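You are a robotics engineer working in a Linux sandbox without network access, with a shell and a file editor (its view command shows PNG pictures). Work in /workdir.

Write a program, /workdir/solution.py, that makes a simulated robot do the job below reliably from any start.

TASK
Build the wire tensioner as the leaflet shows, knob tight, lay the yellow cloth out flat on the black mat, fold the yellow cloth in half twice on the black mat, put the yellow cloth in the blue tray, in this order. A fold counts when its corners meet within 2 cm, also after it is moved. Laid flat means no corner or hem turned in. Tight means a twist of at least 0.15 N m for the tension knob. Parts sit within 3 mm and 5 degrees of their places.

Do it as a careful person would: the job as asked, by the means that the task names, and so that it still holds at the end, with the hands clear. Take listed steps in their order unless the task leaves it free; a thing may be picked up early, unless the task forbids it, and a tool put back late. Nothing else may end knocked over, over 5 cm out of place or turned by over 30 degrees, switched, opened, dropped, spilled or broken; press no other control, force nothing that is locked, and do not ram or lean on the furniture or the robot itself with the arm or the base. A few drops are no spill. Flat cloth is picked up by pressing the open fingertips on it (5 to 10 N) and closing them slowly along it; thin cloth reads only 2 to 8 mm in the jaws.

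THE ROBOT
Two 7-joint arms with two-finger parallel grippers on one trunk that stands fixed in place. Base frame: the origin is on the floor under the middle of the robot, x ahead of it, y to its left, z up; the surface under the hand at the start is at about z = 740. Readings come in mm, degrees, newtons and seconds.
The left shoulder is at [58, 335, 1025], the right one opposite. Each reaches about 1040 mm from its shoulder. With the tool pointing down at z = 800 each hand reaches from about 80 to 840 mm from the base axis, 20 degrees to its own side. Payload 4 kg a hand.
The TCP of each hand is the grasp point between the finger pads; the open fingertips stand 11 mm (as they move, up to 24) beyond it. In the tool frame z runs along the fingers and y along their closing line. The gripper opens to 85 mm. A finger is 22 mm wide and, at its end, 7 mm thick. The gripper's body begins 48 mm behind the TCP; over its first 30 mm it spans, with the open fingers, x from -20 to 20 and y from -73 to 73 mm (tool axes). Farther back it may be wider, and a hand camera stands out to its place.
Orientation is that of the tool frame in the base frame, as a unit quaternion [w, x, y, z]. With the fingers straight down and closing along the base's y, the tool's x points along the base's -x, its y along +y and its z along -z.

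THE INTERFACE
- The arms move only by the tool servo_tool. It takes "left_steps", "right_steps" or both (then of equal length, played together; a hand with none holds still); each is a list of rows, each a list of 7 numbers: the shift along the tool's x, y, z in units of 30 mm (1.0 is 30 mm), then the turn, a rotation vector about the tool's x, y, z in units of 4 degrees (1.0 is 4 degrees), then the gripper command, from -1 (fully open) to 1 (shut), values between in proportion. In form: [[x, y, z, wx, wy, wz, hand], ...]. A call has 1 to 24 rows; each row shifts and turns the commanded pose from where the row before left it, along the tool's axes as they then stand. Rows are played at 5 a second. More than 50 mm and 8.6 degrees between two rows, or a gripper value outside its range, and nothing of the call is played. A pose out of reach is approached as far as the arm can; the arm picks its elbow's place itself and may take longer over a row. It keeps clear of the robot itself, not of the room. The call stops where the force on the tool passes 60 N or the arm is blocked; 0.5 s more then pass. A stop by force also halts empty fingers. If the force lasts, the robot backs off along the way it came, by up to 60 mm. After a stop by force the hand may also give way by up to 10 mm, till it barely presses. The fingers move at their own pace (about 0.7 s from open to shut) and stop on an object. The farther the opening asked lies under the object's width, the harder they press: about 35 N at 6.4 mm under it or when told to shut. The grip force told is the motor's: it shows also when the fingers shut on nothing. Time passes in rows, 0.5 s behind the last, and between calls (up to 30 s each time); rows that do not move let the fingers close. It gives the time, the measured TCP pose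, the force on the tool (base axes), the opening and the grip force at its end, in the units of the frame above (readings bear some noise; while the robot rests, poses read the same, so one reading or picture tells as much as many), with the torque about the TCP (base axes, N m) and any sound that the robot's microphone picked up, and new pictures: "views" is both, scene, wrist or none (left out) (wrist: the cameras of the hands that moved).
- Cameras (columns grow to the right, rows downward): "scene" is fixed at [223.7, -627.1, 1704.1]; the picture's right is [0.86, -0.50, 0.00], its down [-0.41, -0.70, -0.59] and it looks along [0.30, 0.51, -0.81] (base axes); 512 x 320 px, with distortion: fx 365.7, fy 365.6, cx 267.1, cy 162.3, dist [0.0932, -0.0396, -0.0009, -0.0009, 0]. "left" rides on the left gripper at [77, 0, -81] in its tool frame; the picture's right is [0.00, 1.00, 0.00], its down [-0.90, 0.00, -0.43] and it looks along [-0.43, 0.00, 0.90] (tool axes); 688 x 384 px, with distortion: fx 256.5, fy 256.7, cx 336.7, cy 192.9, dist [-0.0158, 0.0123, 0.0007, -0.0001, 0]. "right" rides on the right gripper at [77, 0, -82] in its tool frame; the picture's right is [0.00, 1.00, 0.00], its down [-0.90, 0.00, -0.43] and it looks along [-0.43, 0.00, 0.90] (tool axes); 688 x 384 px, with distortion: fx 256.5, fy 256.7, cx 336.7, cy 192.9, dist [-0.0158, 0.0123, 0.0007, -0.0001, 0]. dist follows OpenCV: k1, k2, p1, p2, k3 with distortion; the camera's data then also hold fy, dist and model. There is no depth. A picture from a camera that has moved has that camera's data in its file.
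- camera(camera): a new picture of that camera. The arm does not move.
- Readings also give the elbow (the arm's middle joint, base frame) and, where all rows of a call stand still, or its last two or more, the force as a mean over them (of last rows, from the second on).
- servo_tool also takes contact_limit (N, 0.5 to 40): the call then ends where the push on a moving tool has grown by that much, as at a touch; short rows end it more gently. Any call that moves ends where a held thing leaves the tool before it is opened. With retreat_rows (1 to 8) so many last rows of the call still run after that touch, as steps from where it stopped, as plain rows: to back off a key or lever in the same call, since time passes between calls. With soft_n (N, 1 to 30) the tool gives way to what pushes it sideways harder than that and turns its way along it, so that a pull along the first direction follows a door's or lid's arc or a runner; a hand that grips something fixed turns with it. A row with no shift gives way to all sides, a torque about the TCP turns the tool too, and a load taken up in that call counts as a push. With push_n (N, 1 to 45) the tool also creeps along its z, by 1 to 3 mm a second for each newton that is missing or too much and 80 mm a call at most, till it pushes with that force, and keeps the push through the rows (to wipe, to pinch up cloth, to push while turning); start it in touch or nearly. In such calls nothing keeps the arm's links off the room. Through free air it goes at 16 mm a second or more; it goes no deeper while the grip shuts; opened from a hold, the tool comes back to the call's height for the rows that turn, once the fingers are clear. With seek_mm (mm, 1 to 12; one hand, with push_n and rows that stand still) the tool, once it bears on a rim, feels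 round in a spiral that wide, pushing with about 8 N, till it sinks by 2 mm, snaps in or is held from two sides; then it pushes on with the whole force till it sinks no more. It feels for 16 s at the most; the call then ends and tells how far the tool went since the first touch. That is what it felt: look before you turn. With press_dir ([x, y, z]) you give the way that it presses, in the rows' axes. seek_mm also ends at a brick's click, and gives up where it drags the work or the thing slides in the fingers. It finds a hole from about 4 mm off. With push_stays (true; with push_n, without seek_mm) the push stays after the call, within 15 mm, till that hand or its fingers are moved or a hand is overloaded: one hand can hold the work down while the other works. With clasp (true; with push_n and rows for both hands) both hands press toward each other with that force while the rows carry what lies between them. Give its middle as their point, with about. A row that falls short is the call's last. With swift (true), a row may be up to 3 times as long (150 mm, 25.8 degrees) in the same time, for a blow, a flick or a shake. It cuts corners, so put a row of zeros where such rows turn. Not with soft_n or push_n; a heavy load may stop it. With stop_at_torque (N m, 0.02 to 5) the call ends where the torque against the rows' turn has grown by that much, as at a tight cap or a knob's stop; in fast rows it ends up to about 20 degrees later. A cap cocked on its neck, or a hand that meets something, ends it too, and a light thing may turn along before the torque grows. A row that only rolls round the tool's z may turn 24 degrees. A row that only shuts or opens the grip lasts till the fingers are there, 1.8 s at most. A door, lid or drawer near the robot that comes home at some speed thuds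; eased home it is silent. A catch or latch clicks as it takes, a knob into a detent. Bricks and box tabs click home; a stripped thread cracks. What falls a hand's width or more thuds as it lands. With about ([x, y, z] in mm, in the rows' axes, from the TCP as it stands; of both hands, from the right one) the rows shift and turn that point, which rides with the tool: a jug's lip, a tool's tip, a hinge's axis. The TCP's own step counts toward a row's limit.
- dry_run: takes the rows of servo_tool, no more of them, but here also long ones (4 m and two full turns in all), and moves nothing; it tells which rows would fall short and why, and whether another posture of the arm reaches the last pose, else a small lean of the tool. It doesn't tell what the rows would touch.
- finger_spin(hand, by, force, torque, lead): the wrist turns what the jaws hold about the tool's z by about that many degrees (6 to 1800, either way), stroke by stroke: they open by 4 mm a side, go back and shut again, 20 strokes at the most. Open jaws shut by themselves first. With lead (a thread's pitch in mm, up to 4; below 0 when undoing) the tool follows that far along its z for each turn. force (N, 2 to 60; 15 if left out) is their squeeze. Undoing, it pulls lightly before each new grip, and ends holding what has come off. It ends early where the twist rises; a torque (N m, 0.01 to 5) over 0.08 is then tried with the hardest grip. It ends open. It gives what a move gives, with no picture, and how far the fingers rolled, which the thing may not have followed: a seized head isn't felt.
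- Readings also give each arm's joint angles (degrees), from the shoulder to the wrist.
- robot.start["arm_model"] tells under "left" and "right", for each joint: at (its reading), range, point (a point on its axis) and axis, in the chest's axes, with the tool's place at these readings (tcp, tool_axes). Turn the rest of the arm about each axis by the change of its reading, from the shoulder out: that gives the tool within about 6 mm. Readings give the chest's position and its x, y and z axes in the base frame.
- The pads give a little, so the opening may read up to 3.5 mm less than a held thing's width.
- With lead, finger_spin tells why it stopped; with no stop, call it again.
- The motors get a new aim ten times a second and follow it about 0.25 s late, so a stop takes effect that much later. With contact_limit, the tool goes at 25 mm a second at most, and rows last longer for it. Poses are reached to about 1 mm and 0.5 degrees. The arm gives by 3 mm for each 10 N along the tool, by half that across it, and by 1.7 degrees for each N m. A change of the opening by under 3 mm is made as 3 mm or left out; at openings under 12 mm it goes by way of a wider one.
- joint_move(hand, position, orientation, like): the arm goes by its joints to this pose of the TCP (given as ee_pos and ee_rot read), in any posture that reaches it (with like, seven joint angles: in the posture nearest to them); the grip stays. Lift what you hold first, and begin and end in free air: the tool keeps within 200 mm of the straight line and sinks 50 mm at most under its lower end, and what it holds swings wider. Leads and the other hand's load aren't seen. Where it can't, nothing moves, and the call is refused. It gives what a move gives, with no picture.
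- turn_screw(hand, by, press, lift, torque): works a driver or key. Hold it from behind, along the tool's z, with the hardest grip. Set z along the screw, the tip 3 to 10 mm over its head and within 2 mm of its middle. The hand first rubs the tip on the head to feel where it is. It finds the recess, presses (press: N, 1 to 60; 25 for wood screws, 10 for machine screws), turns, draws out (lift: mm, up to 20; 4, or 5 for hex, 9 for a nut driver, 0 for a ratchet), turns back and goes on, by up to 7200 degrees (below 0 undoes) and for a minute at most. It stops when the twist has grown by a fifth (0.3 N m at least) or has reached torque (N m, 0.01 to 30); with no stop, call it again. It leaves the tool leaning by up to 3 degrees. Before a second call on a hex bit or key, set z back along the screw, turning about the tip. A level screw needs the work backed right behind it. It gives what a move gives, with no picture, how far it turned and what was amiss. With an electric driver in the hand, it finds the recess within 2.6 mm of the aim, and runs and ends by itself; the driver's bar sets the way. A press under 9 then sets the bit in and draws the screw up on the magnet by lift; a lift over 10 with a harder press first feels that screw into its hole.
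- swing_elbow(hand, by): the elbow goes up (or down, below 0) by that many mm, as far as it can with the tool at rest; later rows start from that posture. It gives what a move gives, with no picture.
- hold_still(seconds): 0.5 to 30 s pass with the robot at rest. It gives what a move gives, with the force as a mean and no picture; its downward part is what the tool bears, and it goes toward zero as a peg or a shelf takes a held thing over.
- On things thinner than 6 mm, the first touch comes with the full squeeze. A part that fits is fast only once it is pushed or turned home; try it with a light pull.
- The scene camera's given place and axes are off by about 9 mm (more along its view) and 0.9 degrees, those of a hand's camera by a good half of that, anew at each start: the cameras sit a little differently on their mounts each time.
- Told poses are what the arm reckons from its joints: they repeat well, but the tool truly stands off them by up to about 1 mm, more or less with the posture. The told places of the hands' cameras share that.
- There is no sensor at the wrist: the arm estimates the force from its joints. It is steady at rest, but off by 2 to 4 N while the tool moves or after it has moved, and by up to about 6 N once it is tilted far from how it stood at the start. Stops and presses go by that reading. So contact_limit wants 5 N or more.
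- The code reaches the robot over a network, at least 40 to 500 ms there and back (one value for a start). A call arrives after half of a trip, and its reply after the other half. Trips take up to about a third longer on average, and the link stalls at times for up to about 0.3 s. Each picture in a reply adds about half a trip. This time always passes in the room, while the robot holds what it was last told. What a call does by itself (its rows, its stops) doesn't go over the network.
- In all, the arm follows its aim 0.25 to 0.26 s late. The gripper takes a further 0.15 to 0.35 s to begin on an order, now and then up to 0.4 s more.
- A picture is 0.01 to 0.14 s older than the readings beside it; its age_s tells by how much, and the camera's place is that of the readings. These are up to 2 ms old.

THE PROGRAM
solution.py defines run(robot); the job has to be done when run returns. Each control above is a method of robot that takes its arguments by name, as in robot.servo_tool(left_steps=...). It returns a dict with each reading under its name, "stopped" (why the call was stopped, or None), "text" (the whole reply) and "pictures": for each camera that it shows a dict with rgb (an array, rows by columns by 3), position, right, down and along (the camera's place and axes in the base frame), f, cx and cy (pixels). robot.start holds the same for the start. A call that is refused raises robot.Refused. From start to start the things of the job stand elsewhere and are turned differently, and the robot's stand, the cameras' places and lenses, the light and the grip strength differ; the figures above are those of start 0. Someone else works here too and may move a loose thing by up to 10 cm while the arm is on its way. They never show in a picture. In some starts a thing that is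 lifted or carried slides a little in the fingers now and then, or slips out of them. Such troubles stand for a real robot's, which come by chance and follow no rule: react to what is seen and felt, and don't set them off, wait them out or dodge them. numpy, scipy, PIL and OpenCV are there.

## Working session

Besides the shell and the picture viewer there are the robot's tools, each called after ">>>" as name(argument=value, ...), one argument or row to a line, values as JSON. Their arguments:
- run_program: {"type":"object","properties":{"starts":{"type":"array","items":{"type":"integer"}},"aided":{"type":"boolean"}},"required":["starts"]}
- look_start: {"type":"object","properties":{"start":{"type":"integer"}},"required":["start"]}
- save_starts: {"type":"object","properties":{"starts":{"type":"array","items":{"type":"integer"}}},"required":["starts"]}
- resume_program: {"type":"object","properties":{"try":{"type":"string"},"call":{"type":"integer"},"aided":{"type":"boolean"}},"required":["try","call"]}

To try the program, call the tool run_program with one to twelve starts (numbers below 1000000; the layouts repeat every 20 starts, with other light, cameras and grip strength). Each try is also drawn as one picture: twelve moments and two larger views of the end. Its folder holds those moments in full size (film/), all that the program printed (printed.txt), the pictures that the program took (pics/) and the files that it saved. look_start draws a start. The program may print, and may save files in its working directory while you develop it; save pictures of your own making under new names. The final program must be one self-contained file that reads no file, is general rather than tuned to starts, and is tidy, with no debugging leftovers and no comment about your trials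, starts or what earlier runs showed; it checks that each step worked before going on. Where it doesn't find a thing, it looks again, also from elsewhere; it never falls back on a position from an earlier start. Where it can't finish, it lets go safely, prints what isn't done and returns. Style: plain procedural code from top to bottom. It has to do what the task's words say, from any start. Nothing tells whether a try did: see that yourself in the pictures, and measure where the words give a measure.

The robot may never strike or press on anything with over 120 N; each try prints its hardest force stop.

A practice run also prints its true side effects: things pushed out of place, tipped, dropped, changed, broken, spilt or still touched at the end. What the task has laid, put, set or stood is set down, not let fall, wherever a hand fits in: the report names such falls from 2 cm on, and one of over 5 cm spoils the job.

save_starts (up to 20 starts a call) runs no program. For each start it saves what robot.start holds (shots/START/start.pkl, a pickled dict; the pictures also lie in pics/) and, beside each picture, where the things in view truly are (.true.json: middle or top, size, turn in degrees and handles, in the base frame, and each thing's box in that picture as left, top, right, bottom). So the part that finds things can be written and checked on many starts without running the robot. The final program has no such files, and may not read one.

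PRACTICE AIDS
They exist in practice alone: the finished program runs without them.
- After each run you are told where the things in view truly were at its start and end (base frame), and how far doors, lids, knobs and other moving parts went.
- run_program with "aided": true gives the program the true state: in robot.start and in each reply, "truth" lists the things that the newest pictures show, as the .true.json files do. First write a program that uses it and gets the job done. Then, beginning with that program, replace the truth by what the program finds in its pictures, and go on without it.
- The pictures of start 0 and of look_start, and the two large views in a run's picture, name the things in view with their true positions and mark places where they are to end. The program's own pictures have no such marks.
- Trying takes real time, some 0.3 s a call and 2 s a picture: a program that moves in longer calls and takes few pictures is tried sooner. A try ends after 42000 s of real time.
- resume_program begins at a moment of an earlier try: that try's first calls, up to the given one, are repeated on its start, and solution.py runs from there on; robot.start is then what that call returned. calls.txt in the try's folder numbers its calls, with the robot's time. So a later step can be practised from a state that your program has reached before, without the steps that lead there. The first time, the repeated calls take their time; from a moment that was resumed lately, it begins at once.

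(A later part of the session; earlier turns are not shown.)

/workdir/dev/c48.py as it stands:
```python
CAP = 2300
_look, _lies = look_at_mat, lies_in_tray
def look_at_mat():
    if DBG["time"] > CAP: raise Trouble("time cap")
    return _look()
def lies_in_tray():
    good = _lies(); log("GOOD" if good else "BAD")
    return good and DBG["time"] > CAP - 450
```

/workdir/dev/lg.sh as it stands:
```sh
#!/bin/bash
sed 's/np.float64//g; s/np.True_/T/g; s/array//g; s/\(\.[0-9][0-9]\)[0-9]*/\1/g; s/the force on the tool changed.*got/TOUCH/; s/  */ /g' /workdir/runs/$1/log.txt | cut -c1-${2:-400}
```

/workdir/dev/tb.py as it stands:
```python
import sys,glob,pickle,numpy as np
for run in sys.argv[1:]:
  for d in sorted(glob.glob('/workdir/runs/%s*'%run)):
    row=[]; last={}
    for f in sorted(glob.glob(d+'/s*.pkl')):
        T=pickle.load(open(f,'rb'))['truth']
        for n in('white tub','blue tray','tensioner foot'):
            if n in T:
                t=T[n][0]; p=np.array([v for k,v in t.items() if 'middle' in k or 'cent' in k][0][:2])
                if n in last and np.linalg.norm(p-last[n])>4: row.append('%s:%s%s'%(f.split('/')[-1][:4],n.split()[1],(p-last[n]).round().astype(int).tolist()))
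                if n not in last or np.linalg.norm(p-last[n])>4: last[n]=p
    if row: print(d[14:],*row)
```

```bash
cd /workdir/dev; python3 ep.py 110 | sed 's/:[0-9]*\([,)]\)/\1/g; s/ z\([0-9]*\)>/,\1>/g; s/ in/:/g' | cut -c1-600; python3 at.py 110 | cut -c1-200
```

```text
12 B f 60 H(0,1) 97 P 100 R(0,1) 98 <e3:12,0> 98 <e3:12,0> P 100 <e3:13,0> 100  FLAT 243
12 T 26 T(1) 37 T(2) 28 T(2) 36 T(0) 44 D(0,2) 41 T(0) 41 D(0,2) 42 H(3,2) 61 H(0,1) 95 <e3:37,0> 97 R(1,2) 92 H(0,3) 76 R(1,2) 84 R(0,3) 93 <e3:32,0> P 98 <e3:33,0> 97 <e3:10,0> P 100 <e3:11,0> 99 R(1,2) 96 H(0,3) 79 R(1,2) 76 T(0) 55 D(0,2) 52 H(0,2) 52 D(0,2) 52 T(3) 26 T(0) 57 H(2,1) 74 R(3,0) 71 R(3,0) 81 H(0,1) 80 R(2,1) 80 H(3,0) 84 H(0,1) 93 <e1:13,0> <e3:2,0> 93 <e1:13,0> <e3:3,0> P 94 <e1:13,0> <e3:3,0> P 99 <e1:14,0> <e3:5,0>  TROUBLE 1363
13 B f 58 D(0,2) 53 H(0,1) 94 R(2,1) 99 P 100  FLAT 154
13 F 29 T(0) 26 T(0) 24 T(0) 48 D(0,2) 51 H(3,2) 81 R(0,3) 85 R(1,2) 96 <e1:0,15> <e3:-0,10> 97 P 100 <e1:-0,18> 100 <e1:0,18> 100 <e1:0,18> 100 <e1:0,18> 100 <e1:-0,18> 100 <e1:0,18> P 100 <e1:1,18> R(0,3) 97 <e1:0,17> 98 P 100  FLAT 531
13 F 27 T(1) 35 T(2) 34 T(0) 37 T(3) 40 T(1) 41 D(0,2) 45 H(0,1) 69 H(2,3) 83 H(3,0) 79 H(2,3) 80 H(1,0) 79 T(0) 48 D(0,2) 50 T(2) 41 D(2,0) 43 T(0) 45 D(0,2) 53 T(2) 44 D(2,0) 41 T(2) 37 D(2,0) 43 T(2) 36 D(2,0) 51 H(3,0) 91 <e1:14,0> 96 <e1:12,0> P 100 <e1:13,0> P 100 <e1:14,0>  TROUBLE 945
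14 B f 56 H(0,1) 88 P 90 P 96 R(3,0) 96 P 100 P 100  FLAT 167
14 T 26 T(3) 43 T(1) 54 D(1,3) 58 H(0,2) 91 P 91 P 93 R(1,2) 92 P 99 P 100  FLAT 216
14 F 29 T(3) 48 D(3,1) 57 H(0,1) 76 R(1,2) 81 R(0,3) 100 <e3:1,16> 100 P 100 P 100  FLAT 233
14 T 27 T(2) 40 T(0) 37 T(0) 36 T(3) 33 T(0) 43 D(1,3) 45 H(2,3) 93 <e1:24,0> 96 R(2,3) 97 <e1:12,0> 100 <e1:1,0> R(0,3) 99 <e1:1,2> H(1,2) 93 P 96 P 96 R(0,1) 99 P 100  FLAT 491
15 B f 57 T(0) 41 D(0,2) 46 H(0,1) 71 H(1,2) 85 P 95 P 94 R(0,3) 85 P 87 P 97 R(1,2) 98 P 100  FLAT 296
15 T 26 T(2) 42 T(2) 41 D(3,0) 53 H(0,1) 70 H(2,1) 66 H(0,1) 78 R(2,1) 89 P 91 P 97 R(3,0) 99 P 100  FLAT 330
15 F 28 T(3) 36 T(0) 36 T(2) 51 D(3,1) 45 H(0,1) 69 H(2,1) 62 H(0,1) 84 R(1,2) 87 P 96 <e3:1,0> <e1:6,10> 96 <e3:1,0> P 99 R(0,3) 99  FLAT 466
15 F 28 T(1) 36 T(2) 38 T(0) 46 T(2) 35 D(2,0) 36 36 D(2,0)  TROUBLE 253
17 B f 61 H(0,1) 92 <e2:1,0> 92 <e2:0,1> P 96 <e2:1,1> P 100 R(3,2) 95 P 100 P 100  FLAT 210
17 T 25 T(1) 40 T(2) 35 T(2) 38 H(3,1) 43 T(2) 39 D(2,0) 55 H(1,0) 87 H(3,0) 83 H(3,0) 77 H(2,3) 72 T(2) 48 D(2,0) 49 H(2,3) 62 D(2,0) 51 H(1,0) 89 <e1:14,0> 90 <e1:14,0> P 92 <e1:14,0> P 98 <e1:12,0> 100  FLAT 729
17 F 26 T(3) 35 T(0) 30 T(2) 44 D(2,0) 44 T(0) 51 D(0,2) 44 H(3,2) 83 R(0,3) 99 <e1:8,15> <e3:13,0> 99 <e3:13,0> P 100 <e3:13,0> P  TROUBLE 404
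18 B f 60 H(0,1) 99 P 100 <e3:12,0> 100 <e3:12,0> 100  FLAT 164
18 T 25 T(1) 29 T(0) 41 D(0,2) 53 H(1,2) 84 P 95 P 100  FLAT 164
18 F 25 T(2) 41 H(3,0) 89 R(3,0) 96 P 100  FLAT 112
18 T 26 T(3) 38 T(2) 41 T(3) 42 T(3) 42 T(0) 45 T(2) 41 D(2,0) 48 H(1,0) 71 H(1,2) 89 P 92 P 96 R(0,3) 87 R(1,2) 93 P 100 P 100  FLAT 387
18 F 82 R(0,3) 98 P 100  FLAT 47
18 F 28 T(3) 47 D(2,0) 56 H(2,0) 50 T(1) 37 T(3) 28 T(1) 43 T(2) 40 D(2,0)  TROUBLE 279
19 B f 48 T(0) 44 D(0,2) 51 H(3,2) 79 R(3,0) 100 P 100  FLAT 186
19 T 28 T(1) 47 T(1) 42 T(2) 34 D(2,0) 58 H(3,0) 91 <e1:26,6> 93 <e1:19,0> P 93 <e1:26,4> P 92 <e1:28,4> 94 R(2,3) 89 H(1,0) 95 <e1:25,6> 97 <e1:24,8> P 100 <e1:24,5> P 100 <e1:19,0> 55 T(2) 41 D(2,0) 52 T(2) 40 D(2,0) 50 H(1,0) 72 H(1,2) 85 P 92 <e2:19,0> 87 P 100 R(0,3) 98 H(1,2) 94 <e1:14,0> 94 <e1:13,0> P 99 <e1:13,0> 91 <e1:80,15> 93 <e1:74,15> P 95 <e1:74,15> 93 <e1:62,21> 95 <e1:66,23> P 95 <e1:58,22> P 96 <e1:59,22> 57 H(3,2) 88 H(0,1) 97 <e1:13,0>  TROUBLE 1430
20 B f 64 H(0,1) 63 H(0,1) 99 <e3:11,0> 99 <e3:12,0> P 100 <e3:12,0> P 100 <e3:9,0> 100  FLAT 257
20 T 25 T(1) 26 T(0) 50 D(0,2) 52 H(0,1) 73 H(0,1) 75 H(0,1) 76 R(2,1) 98 <e3:16,0> 100 <e3:20,1> P 100 <e3:15,0> 100  FLAT 361
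20 T 26 T(0) 44 T(1) 48 D(1,3) 47 H(1,0) 92 P 99 P 100  FLAT 167
20 F 28 T(2) 29 T(1) 37 T(2) 38 T(1) 49 D(0,2) 49 H(3,2) 89 <e1:23,16> 92 P 100  FLAT 304
21 B f 54 T(0) 53 D(0,2) 53 H(0,1) 76 H(3,2) 72 H(1,2) 90 R(0,1) 93 <e3:28,2> 100 <e3:29,1> R(2,1) 97 <e3:25,0> 99 H(3,0) 87 P 92 <e3:40,2> 96 R(0,1) 96 <e3:30,0> R(1,2) 97 <e3:28,0> 100 H(0,3) 83 T(1) 65 H(2,3) 68 H(0,3) 90 <e1:12,0> 90 <e1:11,0> P 92 <e1:11,0> P 100 <e1:11,0> 100 R(1,2) 95 R(0,3) 97 P 100 R(1,2) 95 <e3:14,0> H(0,3) 92 <e3:32,8> <e2:19,0> 92 <e2:2,0> P 100 <e3:29,3> P 100 <e3:27,2> 100 <e3:4,0> 100 <e3:11,0> 100 <e3:0,0> 100 <e3:4,0> 100 P 100 P 100 R(1,2) 97 P 100  FLAT 1283
22 B f 55 T(0) 37 D(0,2) 55 H(0,1) 75 R(2,1) 97 P 100  FLAT 170
22 F 28 T(3) 24 T(0) 20 T(0) 22 T(1) 37 D(2,0) 42 H(2,1) 84 R(0,1) 99  FLAT 247
22 T 27 T(3) T(3) 46 H(2,1) 49 H(3,0) 96 P 100 P 100  FLAT 160
22 T 27 T(1) 45 T(1) 35 T(2) 42 D(2,0) 48 H(1,0) 85 R(2,3) 80 R(1,0) 100 P 100 <e3:-2,8>  FLAT 242
23 B f 53 H(0,1) 95 P 98 P 99 R(3,2) 95 P 97 P 100  FLAT 163
23 T 27 T(1) 47 T(3) 56 T(1) 36 T(3) 49 T(0) 33 T(2) 50 T(1) 47 T(3) 49 T(3) 49 T(0) 42 T(0) 48 D(0,2) 52 H(3,2) 37 T(0) 31 T(2) 45 D(2,0) 44 H(1,0) 81 R(2,3) 87 H(3,0) 82 H(2,1) 41 T(0) 38 T(3) 31 T(3) 43 T(3) 50 D(3,1) 43 H(0,1) 68 H(1,2) 65 T(0) 39 D(0,2) 47 H(0,1) 85 R(2,1) 93 R(1,0) 94 H(2,3) 92 <e3:24,11> R(1,0) 95 P 99 P 100 R(2,3) 95 P 99 P 100 R(1,0) 94 P 98 P 100 R(2,3) 94 P 97 P 100 R(1,0) 94 P 99 P 99 R(2,3) 96 P 98 P 100 R(1,0) 95 P 99 P 100 T(3)  TROUBLE 1427
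110:112 s109 F1(2,-6,3,1) F2=18[[0,-5,1],[-4,13,0],[-6,1,3]] PAT17 MET18/18 TY=19[[-2,-4,2],[0,16,0],[-4,7,3]] MET19/19
110:113 s82 F1(-1,2,2,1) F2=38[[0,1,2],[2,14,1],[-22,4,30]] PAT38 PAT68 MET30/37
110:113 s194 F1(4,5,-1,9) F2=22[[5,3,1],[1,16,1],[9,-5,3]] MET22/24
110:114 s87 F1(-2,2,2,2) F2=13[[-3,2,1],[-9,5,8],[-9,-3,9]] MET13/14 TY=13[[-2,1,2],[-4,11,6],[-7,6,7]] MET13/15
110:114 s152 F1(3,8,0,11) F2=23[[8,7,2],[0,-11,2],[4,-16,5]] MET23/25
110:114 s201 F1(2,1,8,2) F2=16[[3,1,2],[-1,5,2],[-9,6,11]] PAT17 MET15/19 TY=31[[5,1,3],[11,29,-3],[4,19,4]] MET31/21
110:114 s309 F1(-5,-5,2,-1) F2=17[[-2,-4,2],[-5,10,8],[-6,-7,12]] PAT19 PAT19 MET17/19 TY=17[[-1,-5,1],[6,8,5],[-1,-7,8]] MET17/16 DONE
110:115 s92 F1(1,1,4,0) F2=15[[2,0,2],[-1,0,15],[-2,-9,12]] PAT16 PAT54 MET9/8 TY=10[[4,1,2],[6,2,8],[4,2,9]] MET10/13
110:115 s169 F1(-2,1,1,1) F2=24[[-2,0,2],[-12,11,18],[-7,-9,11]] PAT41 PAT19 MET19/21
110:115 s242 F1(1,1,6,-1) F2=23[[1,2,1],[3,12,5],[-4,-4,20]] PAT25 MET23/26
110:117 s100 F1(-1,-3,1,-2) F2=15[[-1,-4,2],[-3,10,0],[-10,-3,5]] PAT17 PAT17 MET16/18 TY=18[[-2,-5,3],[2,13,0],[-3,6,5]] MET18/18
110:117 s215 F1(3,3,0,0) F2=43[[3,2,2],[-7,14,15],[-15,-22,33]] MET43/55
110:118 s100 F1(-2,-3,4,-2) F2=13[[-4,-4,2],[-6,3,11],[-5,-1,10]] MET13/15 TY=11[[-5,-4,2],[-4,7,1],[-4,3,3]] MET11/14
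110:118 s159 F1(0,1,5,-2) F2=60[[1,1,3],[-1,-42,43],[-4,-46,35]]
110:118 s192 F1(-2,0,-2,5) F2=18[[-4,-2,2],[-8,-1,6],[-7,-11,12]] PAT18 MET14/15 TY=12[[-3,-2,2],[-2,-3,3],[-6,-8,7]] MET12/12
110:118 s272 slip FAIL:first_fold F1(-194,-1,-283,14)
110:118 s284 F1(3,9,2,13) F2=21[[7,8,2],[3,-12,5],[4,-13,7]] PAT21 MET23/26
110:119 s83 F1(4,11,8,5) F2=19[[4,9,3],[2,15,3],[-3,19,2]] MET19/19 TY=21[[4,6,5],[8,16,2],[3,20,3]] MET21/19
110:120 s112 F1(0,-4,2,-3) F2=10[[0,-5,1],[3,-3,3],[0,-9,5]] MET10/11 TY=8[[-3,-2,2],[1,0,3],[1,5,4]] MET8/10
110:120 s199 F1(-1,0,3,2) F2=20[[-1,-1,2],[0,3,7],[-13,-3,15]] PAT18 MET12/14 TY=18[[8,4,1],[15,10,2],[8,3,4]] MET18/11
110:120 s261 F1(6,4,2,1) F2=26[[3,5,2],[1,3,3],[2,-12,22]] PAT27 PAT24 MET22/24
110:120 s316 F1(1,2,-4,13) F2=22[[1,3,2],[4,-16,-3],[7,-18,2]] PAT30 PAT28 MET23/150 
110:121 s311 F1(-1,1,7,1) F2=13[[2,1,2],[0,9,1],[-7,-1,5]] MET13/14 TY=19[[3,-1,2],[8,17,-1],[0,8,3]] MET19/15 DONE
110:122 s80 F1(4,1,0,-1) F2=24[[2,-1,2],[-2,14,10],[-1,-9,5]] MET24/24
110:122 s122 F1(1,6,0,10) F2=11[[2,5,1],[1,0,3],[3,-3,9]] MET11/12 TY=13[[3,-2,1],[4,-3,2],[7,-8,8]] MET13/11 slip
110:122 s181 F1(0,-10,-4,-7) F2=10[[-2,-9,-1],[0,-6,3],[4,-9,1]] MET10/10 TY=10[[-6,-4,-1],[-2,0,7],[2,-3,2]] MET10/12
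110:122 s242 F1(4,8,0,10) F2=12[[4,7,1],[-2,0,3],[-4,-1,7]] MET12/14 TY=12[[6,6,0],[0,3,3],[-3,2,7]] MET12/11 DONE
110:123 s82
110:123 s98 F1(1,2,7,0) F2=40[[2,0,1],[-8,10,3],[-11,-16,33]] PAT60 MET16/19 TY=19[[3,0,2],[0,17,7],[-2,6,4]] MET19/20
```

```bash
cd /workdir/dev; ./lg.sh 110_start116 170 | tail -22
```

```text
[212|175|s48] gripped felt pad 30.8 10.7 [ 0.2 -1.2 -0.4 -0. 0.2 0.2] [-0.8 -1.3 0.3]
[212|175|s49] in hand [ 0.1 -0. 14.6] [0. 0. 0.] 1.17 30.8
[214|177|s49] !! stopped in row 2 (right hand): the held thing left the tool; the commanded pose is now the measured one
[219|180|s51] rim felt pad [445.1 -61.5 751.8] 0.84
[222|182|s51] gripped felt pad 25.2 32.1 [ 0.3 0.6 1.4 -0. 0.2 -0.2] [ 1.5 -0.1 -0.3]
[222|183|s52] in hand [-0.5 0. 16.4] [-0. 0. 0.] 1.07 25.2
[234|191|s53] !! stopped in row 1 (right hand): the held thing left the tool; the commanded pose is now the measured one
[234|191|s53] gripped felt pad 34.8 1.4 [ 0. -0.2 0.7 -0. 0.3 -0.3] [ 0.6 -0.9 -0.4]
[234|191|s54] in hand [-0.1 -0. 15.7] [-0.5 -0.1 0. ] 1.25 34.8
[243|199|s55] gripped felt pad 24.8 30.3 [ 0.7 0.2 0.9 -0. 0.2 0. ] [-0.5 -0.3 -0.7]
[243|199|s56] in hand [-0.7 0. 15.9] [0. 0. 0.] 1.10 24.8
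[254|207|s57] gripped felt pad 24.8 31.0 [ 0.1 0.2 0.4 -0. 0.1 -0.1] [ 0.4 -0.6 0.3]
[254|207|s58] in hand [-0.2 0. 15.4] [0. 0. 0.] 1.10 24.8
[265|215|s59] gripped felt pad 25.6 33.8 [ 1.2 0.2 1. 0.1 -0.2 0.1] [-0.6 -0.6 1.7]
[265|215|s60] in hand [-1.2 -0. 16. ] [0.4 0.6 0. ] 1.08 25.6
[274|222|s61] gripped felt pad 24.8 31.2 [ 0.7 -0.4 2. -0. 0.1 -0.3] [0.5 0.3 1.3]
[274|223|s62] in hand [-0.7 -0. 17. ] [-0.6 0.4 0. ] 1.07 24.8
[286|230|s63] gripped felt pad 24.8 30.6 [ 0.1 -0.7 0.4 -0. -0.3 0.3] [ 1.5 0.7 -0.1]
[286|231|s64] in hand [ 0.1 -0. 15.4] [-0.6 0.4 0. ] 1.10 24.8
[289|233|s64] TROUBLE the felt pad could not be found and picked up
[294|236|s64] posture right [ -70.3 52. -115.2 98.7 47. 103.3 47.5] [ 378.6 -431.7 1058.7 -89.8 0.5 -0.2]
[299|238|s64] DONE ['build the tensioner', 'lay the cloth out flat', 'fold the cloth twice', 'put the cloth in the tray']
```

```bash
cd /workdir/dev; ./lg.sh 110_start116 130 | tail -52 | head -30; sed -n '1,38p' p4_tensioner.py; sed -n '/^def picking_yaw/,/^def seat/p' p4_tensioner.py | sed -n '16,175p'
```

```text
[99|84|s24] enter False 9.22 [ 0.5 -0.7 -1.1]
[102|88|s24] down 69.64 81.0 [ 1.8 0.1 -0.6]
[106|91|s25] rim pressure disc [ 289.5 -240.3 771.1] 0.69
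[111|95|s27] rim felt pad [ 275.6 -415.5 749.8] 0.90
[115|97|s27] gripped felt pad 28.1 1.3 [-0.2 0.1 0.9 -0.2 0.1 -0.1] [ 1.1 -1.2 0. ]
[115|98|s28] in hand [ 0.1 0. 15.9] [0. 0. 0.] 1.20 28.1
[124|104|s30] rim felt pad [ 276.2 -415.5 749.8] 0.88
[127|106|s30] gripped felt pad 25.6 33.4 [ 1. 0.6 0.2 -0.4 0. -0.1] [ 0.7 -0.1 0.9]
[127|106|s31] in hand [-1.1 0. 15.2] [-0.1 0.5 0. ] 1.07 25.6
[137|113|s32] gripped felt pad 26.8 33.4 [ 0.2 0. 0.6 0.2 0. -0.1] [-0.6 -0.2 -0.5]
[137|113|s33] in hand [-0.2 -0. 15.6] [-0.6 0.4 0. ] 1.13 26.8
[146|119|s34] gripped felt pad 26.8 0.1 [-0.6 -0.3 -0.2 -0.2 -0.1 -0. ] [ 0.5 -0. 0.1]
[146|120|s35] in hand [ 0.6 -0. 14.8] [-1. -0.2 0. ] 0.38 26.8
[157|127|s37] gripped felt pad 28.8 7.1 [-0.5 0.7 0.5 0.2 -0.1 -0.1] [-0.3 -0.3 1.1]
[157|128|s38] in hand [ 0.3 0. 15.5] [0.4 0.6 0. ] 1.20 28.8
[166|138|s38] SET ASIDE felt pad
[171|141|s40] rim felt pad [445.5 -60.4 751.8] 0.85
[175|144|s40] !! stopped in row 1 (right hand): the held thing left the tool; the commanded pose is now the measured one
[175|144|s40] gripped felt pad 30.0 12.3 [ 0. -0.3 -0.7 0.1 -0. 0.1] [ 0.2 -1.2 -0.1]
[175|145|s41] in hand [ 0.1 -0. 14.3] [ 0. -0. 0.] 1.20 30.0
[177|146|s41] !! stopped in row 2 (right hand): the held thing left the tool; the commanded pose is now the measured one
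[182|150|s43] rim felt pad [445.7 -60.7 751.8] 0.86
[187|153|s43] !! stopped in row 1 (right hand): the held thing left the tool; the commanded pose is now the measured one
[187|153|s43] gripped felt pad 31.6 0.1 [ 0.2 -0.3 0.3 -0. 0. -0. ] [0.6 0.1 0.1]
[187|153|s44] in hand [-0.1 -0. 15.3] [-0. 0. 0.] 1.30 31.6
[197|161|s45] gripped felt pad 28.8 6.9 [-0.1 -0.7 0.8 -0. 0. -0. ] [ 0.8 -0.3 0.8]
[197|161|s46] in hand [ 0.2 -0. 15.8] [0.5 0.1 0. ] 1.23 28.8
[204|169|s46] SET ASIDE felt pad
[208|172|s48] rim felt pad [445.9 -60.6 751.8] 0.89
[212|175|s48] !! stopped in row 1 (right hand): the held thing left the tool; the commanded pose is now the measured one


# ---------------------------------------------------------------- building the tensioner

def over_stud():
    """The TCP height at which a held part clears the stud."""
    return world["table"] + STUD_HEIGHT + 42


def remember(picture, centre, half):
    """Update the lists of loose parts and the foot's place from a picture."""
    world["foot"] = foot_in(picture, centre, half) or world["foot"]
    seen = parts_in(picture, centre, half)
    if world["foot"]:
        seen = [part for part in seen if distance(part["top"], world["foot"]["middle"]) > 30]
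    world["parts"] = distinct(seen + world["parts"])
    return seen


def search_table(wide):
    """Look over the table beside the mat for the foot and the loose parts; if wide, over the mat and farther out too."""
    spots = [(-90, -250), (90, -250), (90, -430), (-90, -430)]
    if wide:
        spots = [(0, 100), (0, -80)] + spots[:3] + [(60, -580), (-120, -580)] + spots[3:]
    world["parts"], tall = [], []
    arm["right"]["grip"] = -1.0
    for spot in spots:
        xy = world["mat"]["middle"] + spot
        travel("right", viewing_pose(xy, world["table"] + 330, -90, 15), over_stud() + 60, step=48, within=15)
        picture = shoot("right")
        remember(picture, xy + (0, -60), 300)
        rgb, valid, origin = top_view(picture, xy + (200, 0), 240, world["table"], 4.0)
        pale = valid & is_paper(rgb) & (rgb[..., 0] > rgb[..., 2])
        tall.append(origin + 4.0 * np.argwhere(opened(closed(pale, 3), 9))[::5])
    tall = np.vstack(tall)
    world["leaflet"] = tall[tall[:, 0] > world["mat"]["middle"][0] + 100]
    log("search", [(p["kind"], p["top"][:2].round().tolist(), round(p["score"], 2)) for p in world["parts"]], world["foot"], len(world["leaflet"]))

    options = [(yaw, off) for off in (-25, 0, 25) for yaw in wrist_yaws("right", foot["middle"], foot["yaw"] + off)]
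    return max(options, key=lambda o: min(room_for_hand(foot["middle"], o[0], 55, [], [(world["leaflet"], -25)]), 25)
               - 0.05 * abs(o[0] + 80) - 0.15 * abs(o[1]))[0]


def inspect_part(part, gap):
    """Look at a part from straight above. Returns it as now seen, with the yaw to take it at, or None if it is gone."""
    for _ in range(3):
        yaw = picking_yaw(part, gap)
        travel("right", viewing_pose(part["top"][:2] - 10 * heading(yaw), over_stud() + 81, yaw), over_stud())
        world["parts"] = [other for other in world["parts"] if distance(other["top"], part["top"]) > 25]
        seen = [other for other in remember(shoot("right"), part["top"], 150) if other["kind"] == part["kind"]]
        if not seen:
            return None
        before, part = part, min(seen, key=lambda other: distance(other["top"], part["top"]))
        if distance(part["top"], before["top"]) < 15:
            return dict(part, yaw=yaw)
    return None


def holding(kind):
    """Whether the right hand presses on something as wide as this part."""
    shape = PARTS[kind]
    return -min(shape["squeeze"] - 1, 6) < arm["right"]["gap"] - 2 * shape["radius"] < 3 and arm["right"]["squeeze"] > 2


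def rim_seen(picture, kind, top):
    """Whether the picture shows the rim of such a part round this point."""
    log("rim", kind, *fit_circle(picture, top, PARTS[kind]["radius"], 2.0, 0.0)[::2])
    return fit_circle(picture, top, PARTS[kind]["radius"], 2.0, 0.0)[2] > 0.52


def shift_in_hand(picture, kind, top):
    """How far from this point of the tool frame a picture shows the middle of the held part's top, by its rim and its hole."""
    shape, axes, tcp = PARTS[kind], axes_of(picture["pose"]), picture["pose"][:3]
    bevel = tcp + axes @ (top + [0, 0, 0.9])
    rgb, valid, origin = top_view(picture, bevel, 30, bevel[2], 0.5)
    field = edge_field(rgb, np.ones_like(valid), 1.2)
    field /= np.abs(field) + 0.3
    score = ring_response(field, 2 * shape["radius"]) + ring_response(field, 2 * shape["hole"])
    shifts = (with_z(origin + 0.5 * np.moveaxis(np.indices(score.shape), 0, -1), bevel[2]) - bevel) @ axes
    score *= (np.abs(shifts[..., 0]) < 9) & (np.abs(shifts[..., 1]) < 2.5)
    log("in hand", top, shifts[np.unravel_index(score.argmax(), score.shape)], score.max(), arm["right"]["gap"])
    return shifts[np.unravel_index(score.argmax(), score.shape)] * [1, 1, 0] * (score.max() > 0.7)


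def take_part(part, gap, askew):
    """Grip a part low down by its rim and lift it; unless it lies askew, only if its rim is seen between the fingers.

    Returns how it is held (where its top's middle should lie in the tool frame, and how far from there it is seen), or None."""
    kind, shape = part["kind"], PARTS[part["kind"]]
    floor = part["top"][2] - shape["height"]
    grasp = pose_at(part["top"], floor + 1.5 + tip_reach(2 * shape["radius"] - 2), part["yaw"])
    travel("right", pose_at(grasp, grasp[2] + shape["height"] + 6, grasp[3]), over_stud(), within=1.5)
    held = None
    if askew or rim_seen(shoot("right"), kind, part["top"]):
        lower("right", grasp, 5, 9)
        if arm["right"]["pose"][2] < grasp[2] + 2.5:
            set_jaws({"right": 2 * shape["radius"] - shape["squeeze"]})
            pose = arm["right"]["pose"]
            log("gripped", kind, arm["right"]["gap"], arm["right"]["squeeze"], pose - grasp, arm["right"]["force"])
            top = axes_of(pose).T @ (part["top"] - pose[:3]) * [1, 0, 1]
            held = {"top": top, "shift": shift_in_hand(shoot("right"), kind, top)}
    if held and holding(kind):
        go("right", at_height("right", grasp[2] + 12), step=12, within=8)
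    else:
        set_jaws({"right": gap})
    go("right", at_height("right", over_stud()))
    return held if holding(kind) else None


def fetch(kind):
    """Find a part of this kind and pick it up; one that leans on something is first laid on the mat. Returns how it is held."""
    gap = 2 * PARTS[kind]["radius"] + 16
    searches, misses = 0, 0
    for _ in range(16):
        known = [part for part in world["parts"] if part["kind"] == kind]
        if not known:
            if searches == 3:
                break
            search_table(wide=searches > 0)
            searches += 1
            continue
        arm["right"]["grip"] = grip_for(gap)
        part = inspect_part(known[0], gap)
        held = take_part(part, gap, misses > 1) if part else None
        if held is None:
            misses += part is not None
            continue
        world["parts"] = [other for other in world["parts"] if distance(other["top"], part["top"]) > 15]
        if misses < 2:
            return held
        set_aside(kind)
        misses = 0
    raise Trouble("the %s could not be found and picked up" % kind)


def set_aside(kind):
    """Set the held part down on the mat, to be taken afresh from there."""
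    shape, spot, yaw = PARTS[kind], world["mat"]["middle"] - (0, 60), arm["right"]["pose"][3]
    travel("right", pose_at(spot, world["mat_z"] + 45, yaw), over_stud())
    lower("right", pose_at(spot, world["mat_z"] + tip_reach(arm["right"]["gap"]) + 1, yaw), 4, 7)
    set_jaws({"right": 2 * shape["radius"] + 16})
    log("SET ASIDE", kind)
    world["parts"].insert(0, {"kind": kind, "top": with_z(spot, world["mat_z"] + shape["height"]), "radius": shape["radius"], "score": 1})


def stud_in(picture):
    """Keep the stud's top and direction from a picture taken straight above it. Returns whether it was seen."""
    foot = world["foot"]
    under = [surface_under(point) for point in plate_points()]
    floor = np.mean([np.mean(under), np.max(under)])
    base, _, sure = fit_circle(picture, with_z(foot["middle"], floor + HUB_HEIGHT), HUB_RADIUS, 3.0, 0.0)
    base = base if sure > 0.5 else with_z(foot["middle"], base[2])
    fits = [fit_circle(picture, with_z(base[:2] + shift, floor + STUD_HEIGHT), STUD_RADIUS, 1.5, 0.5)
            for shift in [np.zeros(2), *(2.8 * heading(np.arange(0, 360, 60)).T)]]
    top, _, quality = max(fits, key=lambda fit: fit[2])
    log("stud", foot["middle"], base, sure, top, quality, np.ptp(under))
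    world["stud"] = top
    world["axis"] = unit(top - base) if np.ptp(under) else np.array([0.0, 0.0, 1.0])
    return quality > 0.55


def locate_stud():
    """Look at the stud from straight above. Returns the picture, or None if it is not found."""
    for offset in (14, 14, 8, 18, 3, 11):
        aim, yaw = world["foot"]["middle"], stacking_yaw()
        travel("right", viewing_pose(aim - offset * heading(yaw), over_stud() + 81, yaw), over_stud())
        picture = shoot("right")
        foot = foot_in(picture, aim, 190)
        if foot is None:
            go("right", viewing_pose(aim - 40 * heading(yaw), world["table"] + 340, yaw, 10), within=15)
            world["foot"] = foot_in(shoot("right"), aim, 260) or world["foot"]
            continue
        world["foot"] = foot
        if distance(foot["middle"], aim) < 9 and stud_in(picture):
            return picture
    return None


def foot_in_place(picture):
    """Whether what this picture shows of the foot's plate lies where the plate was last seen."""
    green, origin = green_in(picture, world["foot"]["middle"], 130)
    depths = within_rectangle(origin + np.argwhere(largest(green)), world["foot"])
    log("in place", len(depths), (depths < -3).sum())
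    return len(depths) > 1500 and np.mean(depths < -4) < 0.02


def pose_on_stud(point, depth, yaw):
    """The pose, with the tool along the stud, that puts a point of the tool frame this far down the stud's axis."""
    axis = world["axis"]
    pose = pose_at((0, 0), 0, yaw, lean_toward(-axis, np.degrees(np.arccos(min(axis[2], 1.0)))))
    pose[:3] = world["stud"] - depth * axis - axes_of(pose) @ point
    return pose


def depth_on_stud(point):
    pose = arm["right"]["pose"]
    return float((world["stud"] - pose[:3] - axes_of(pose) @ point) @ world["axis"])
```

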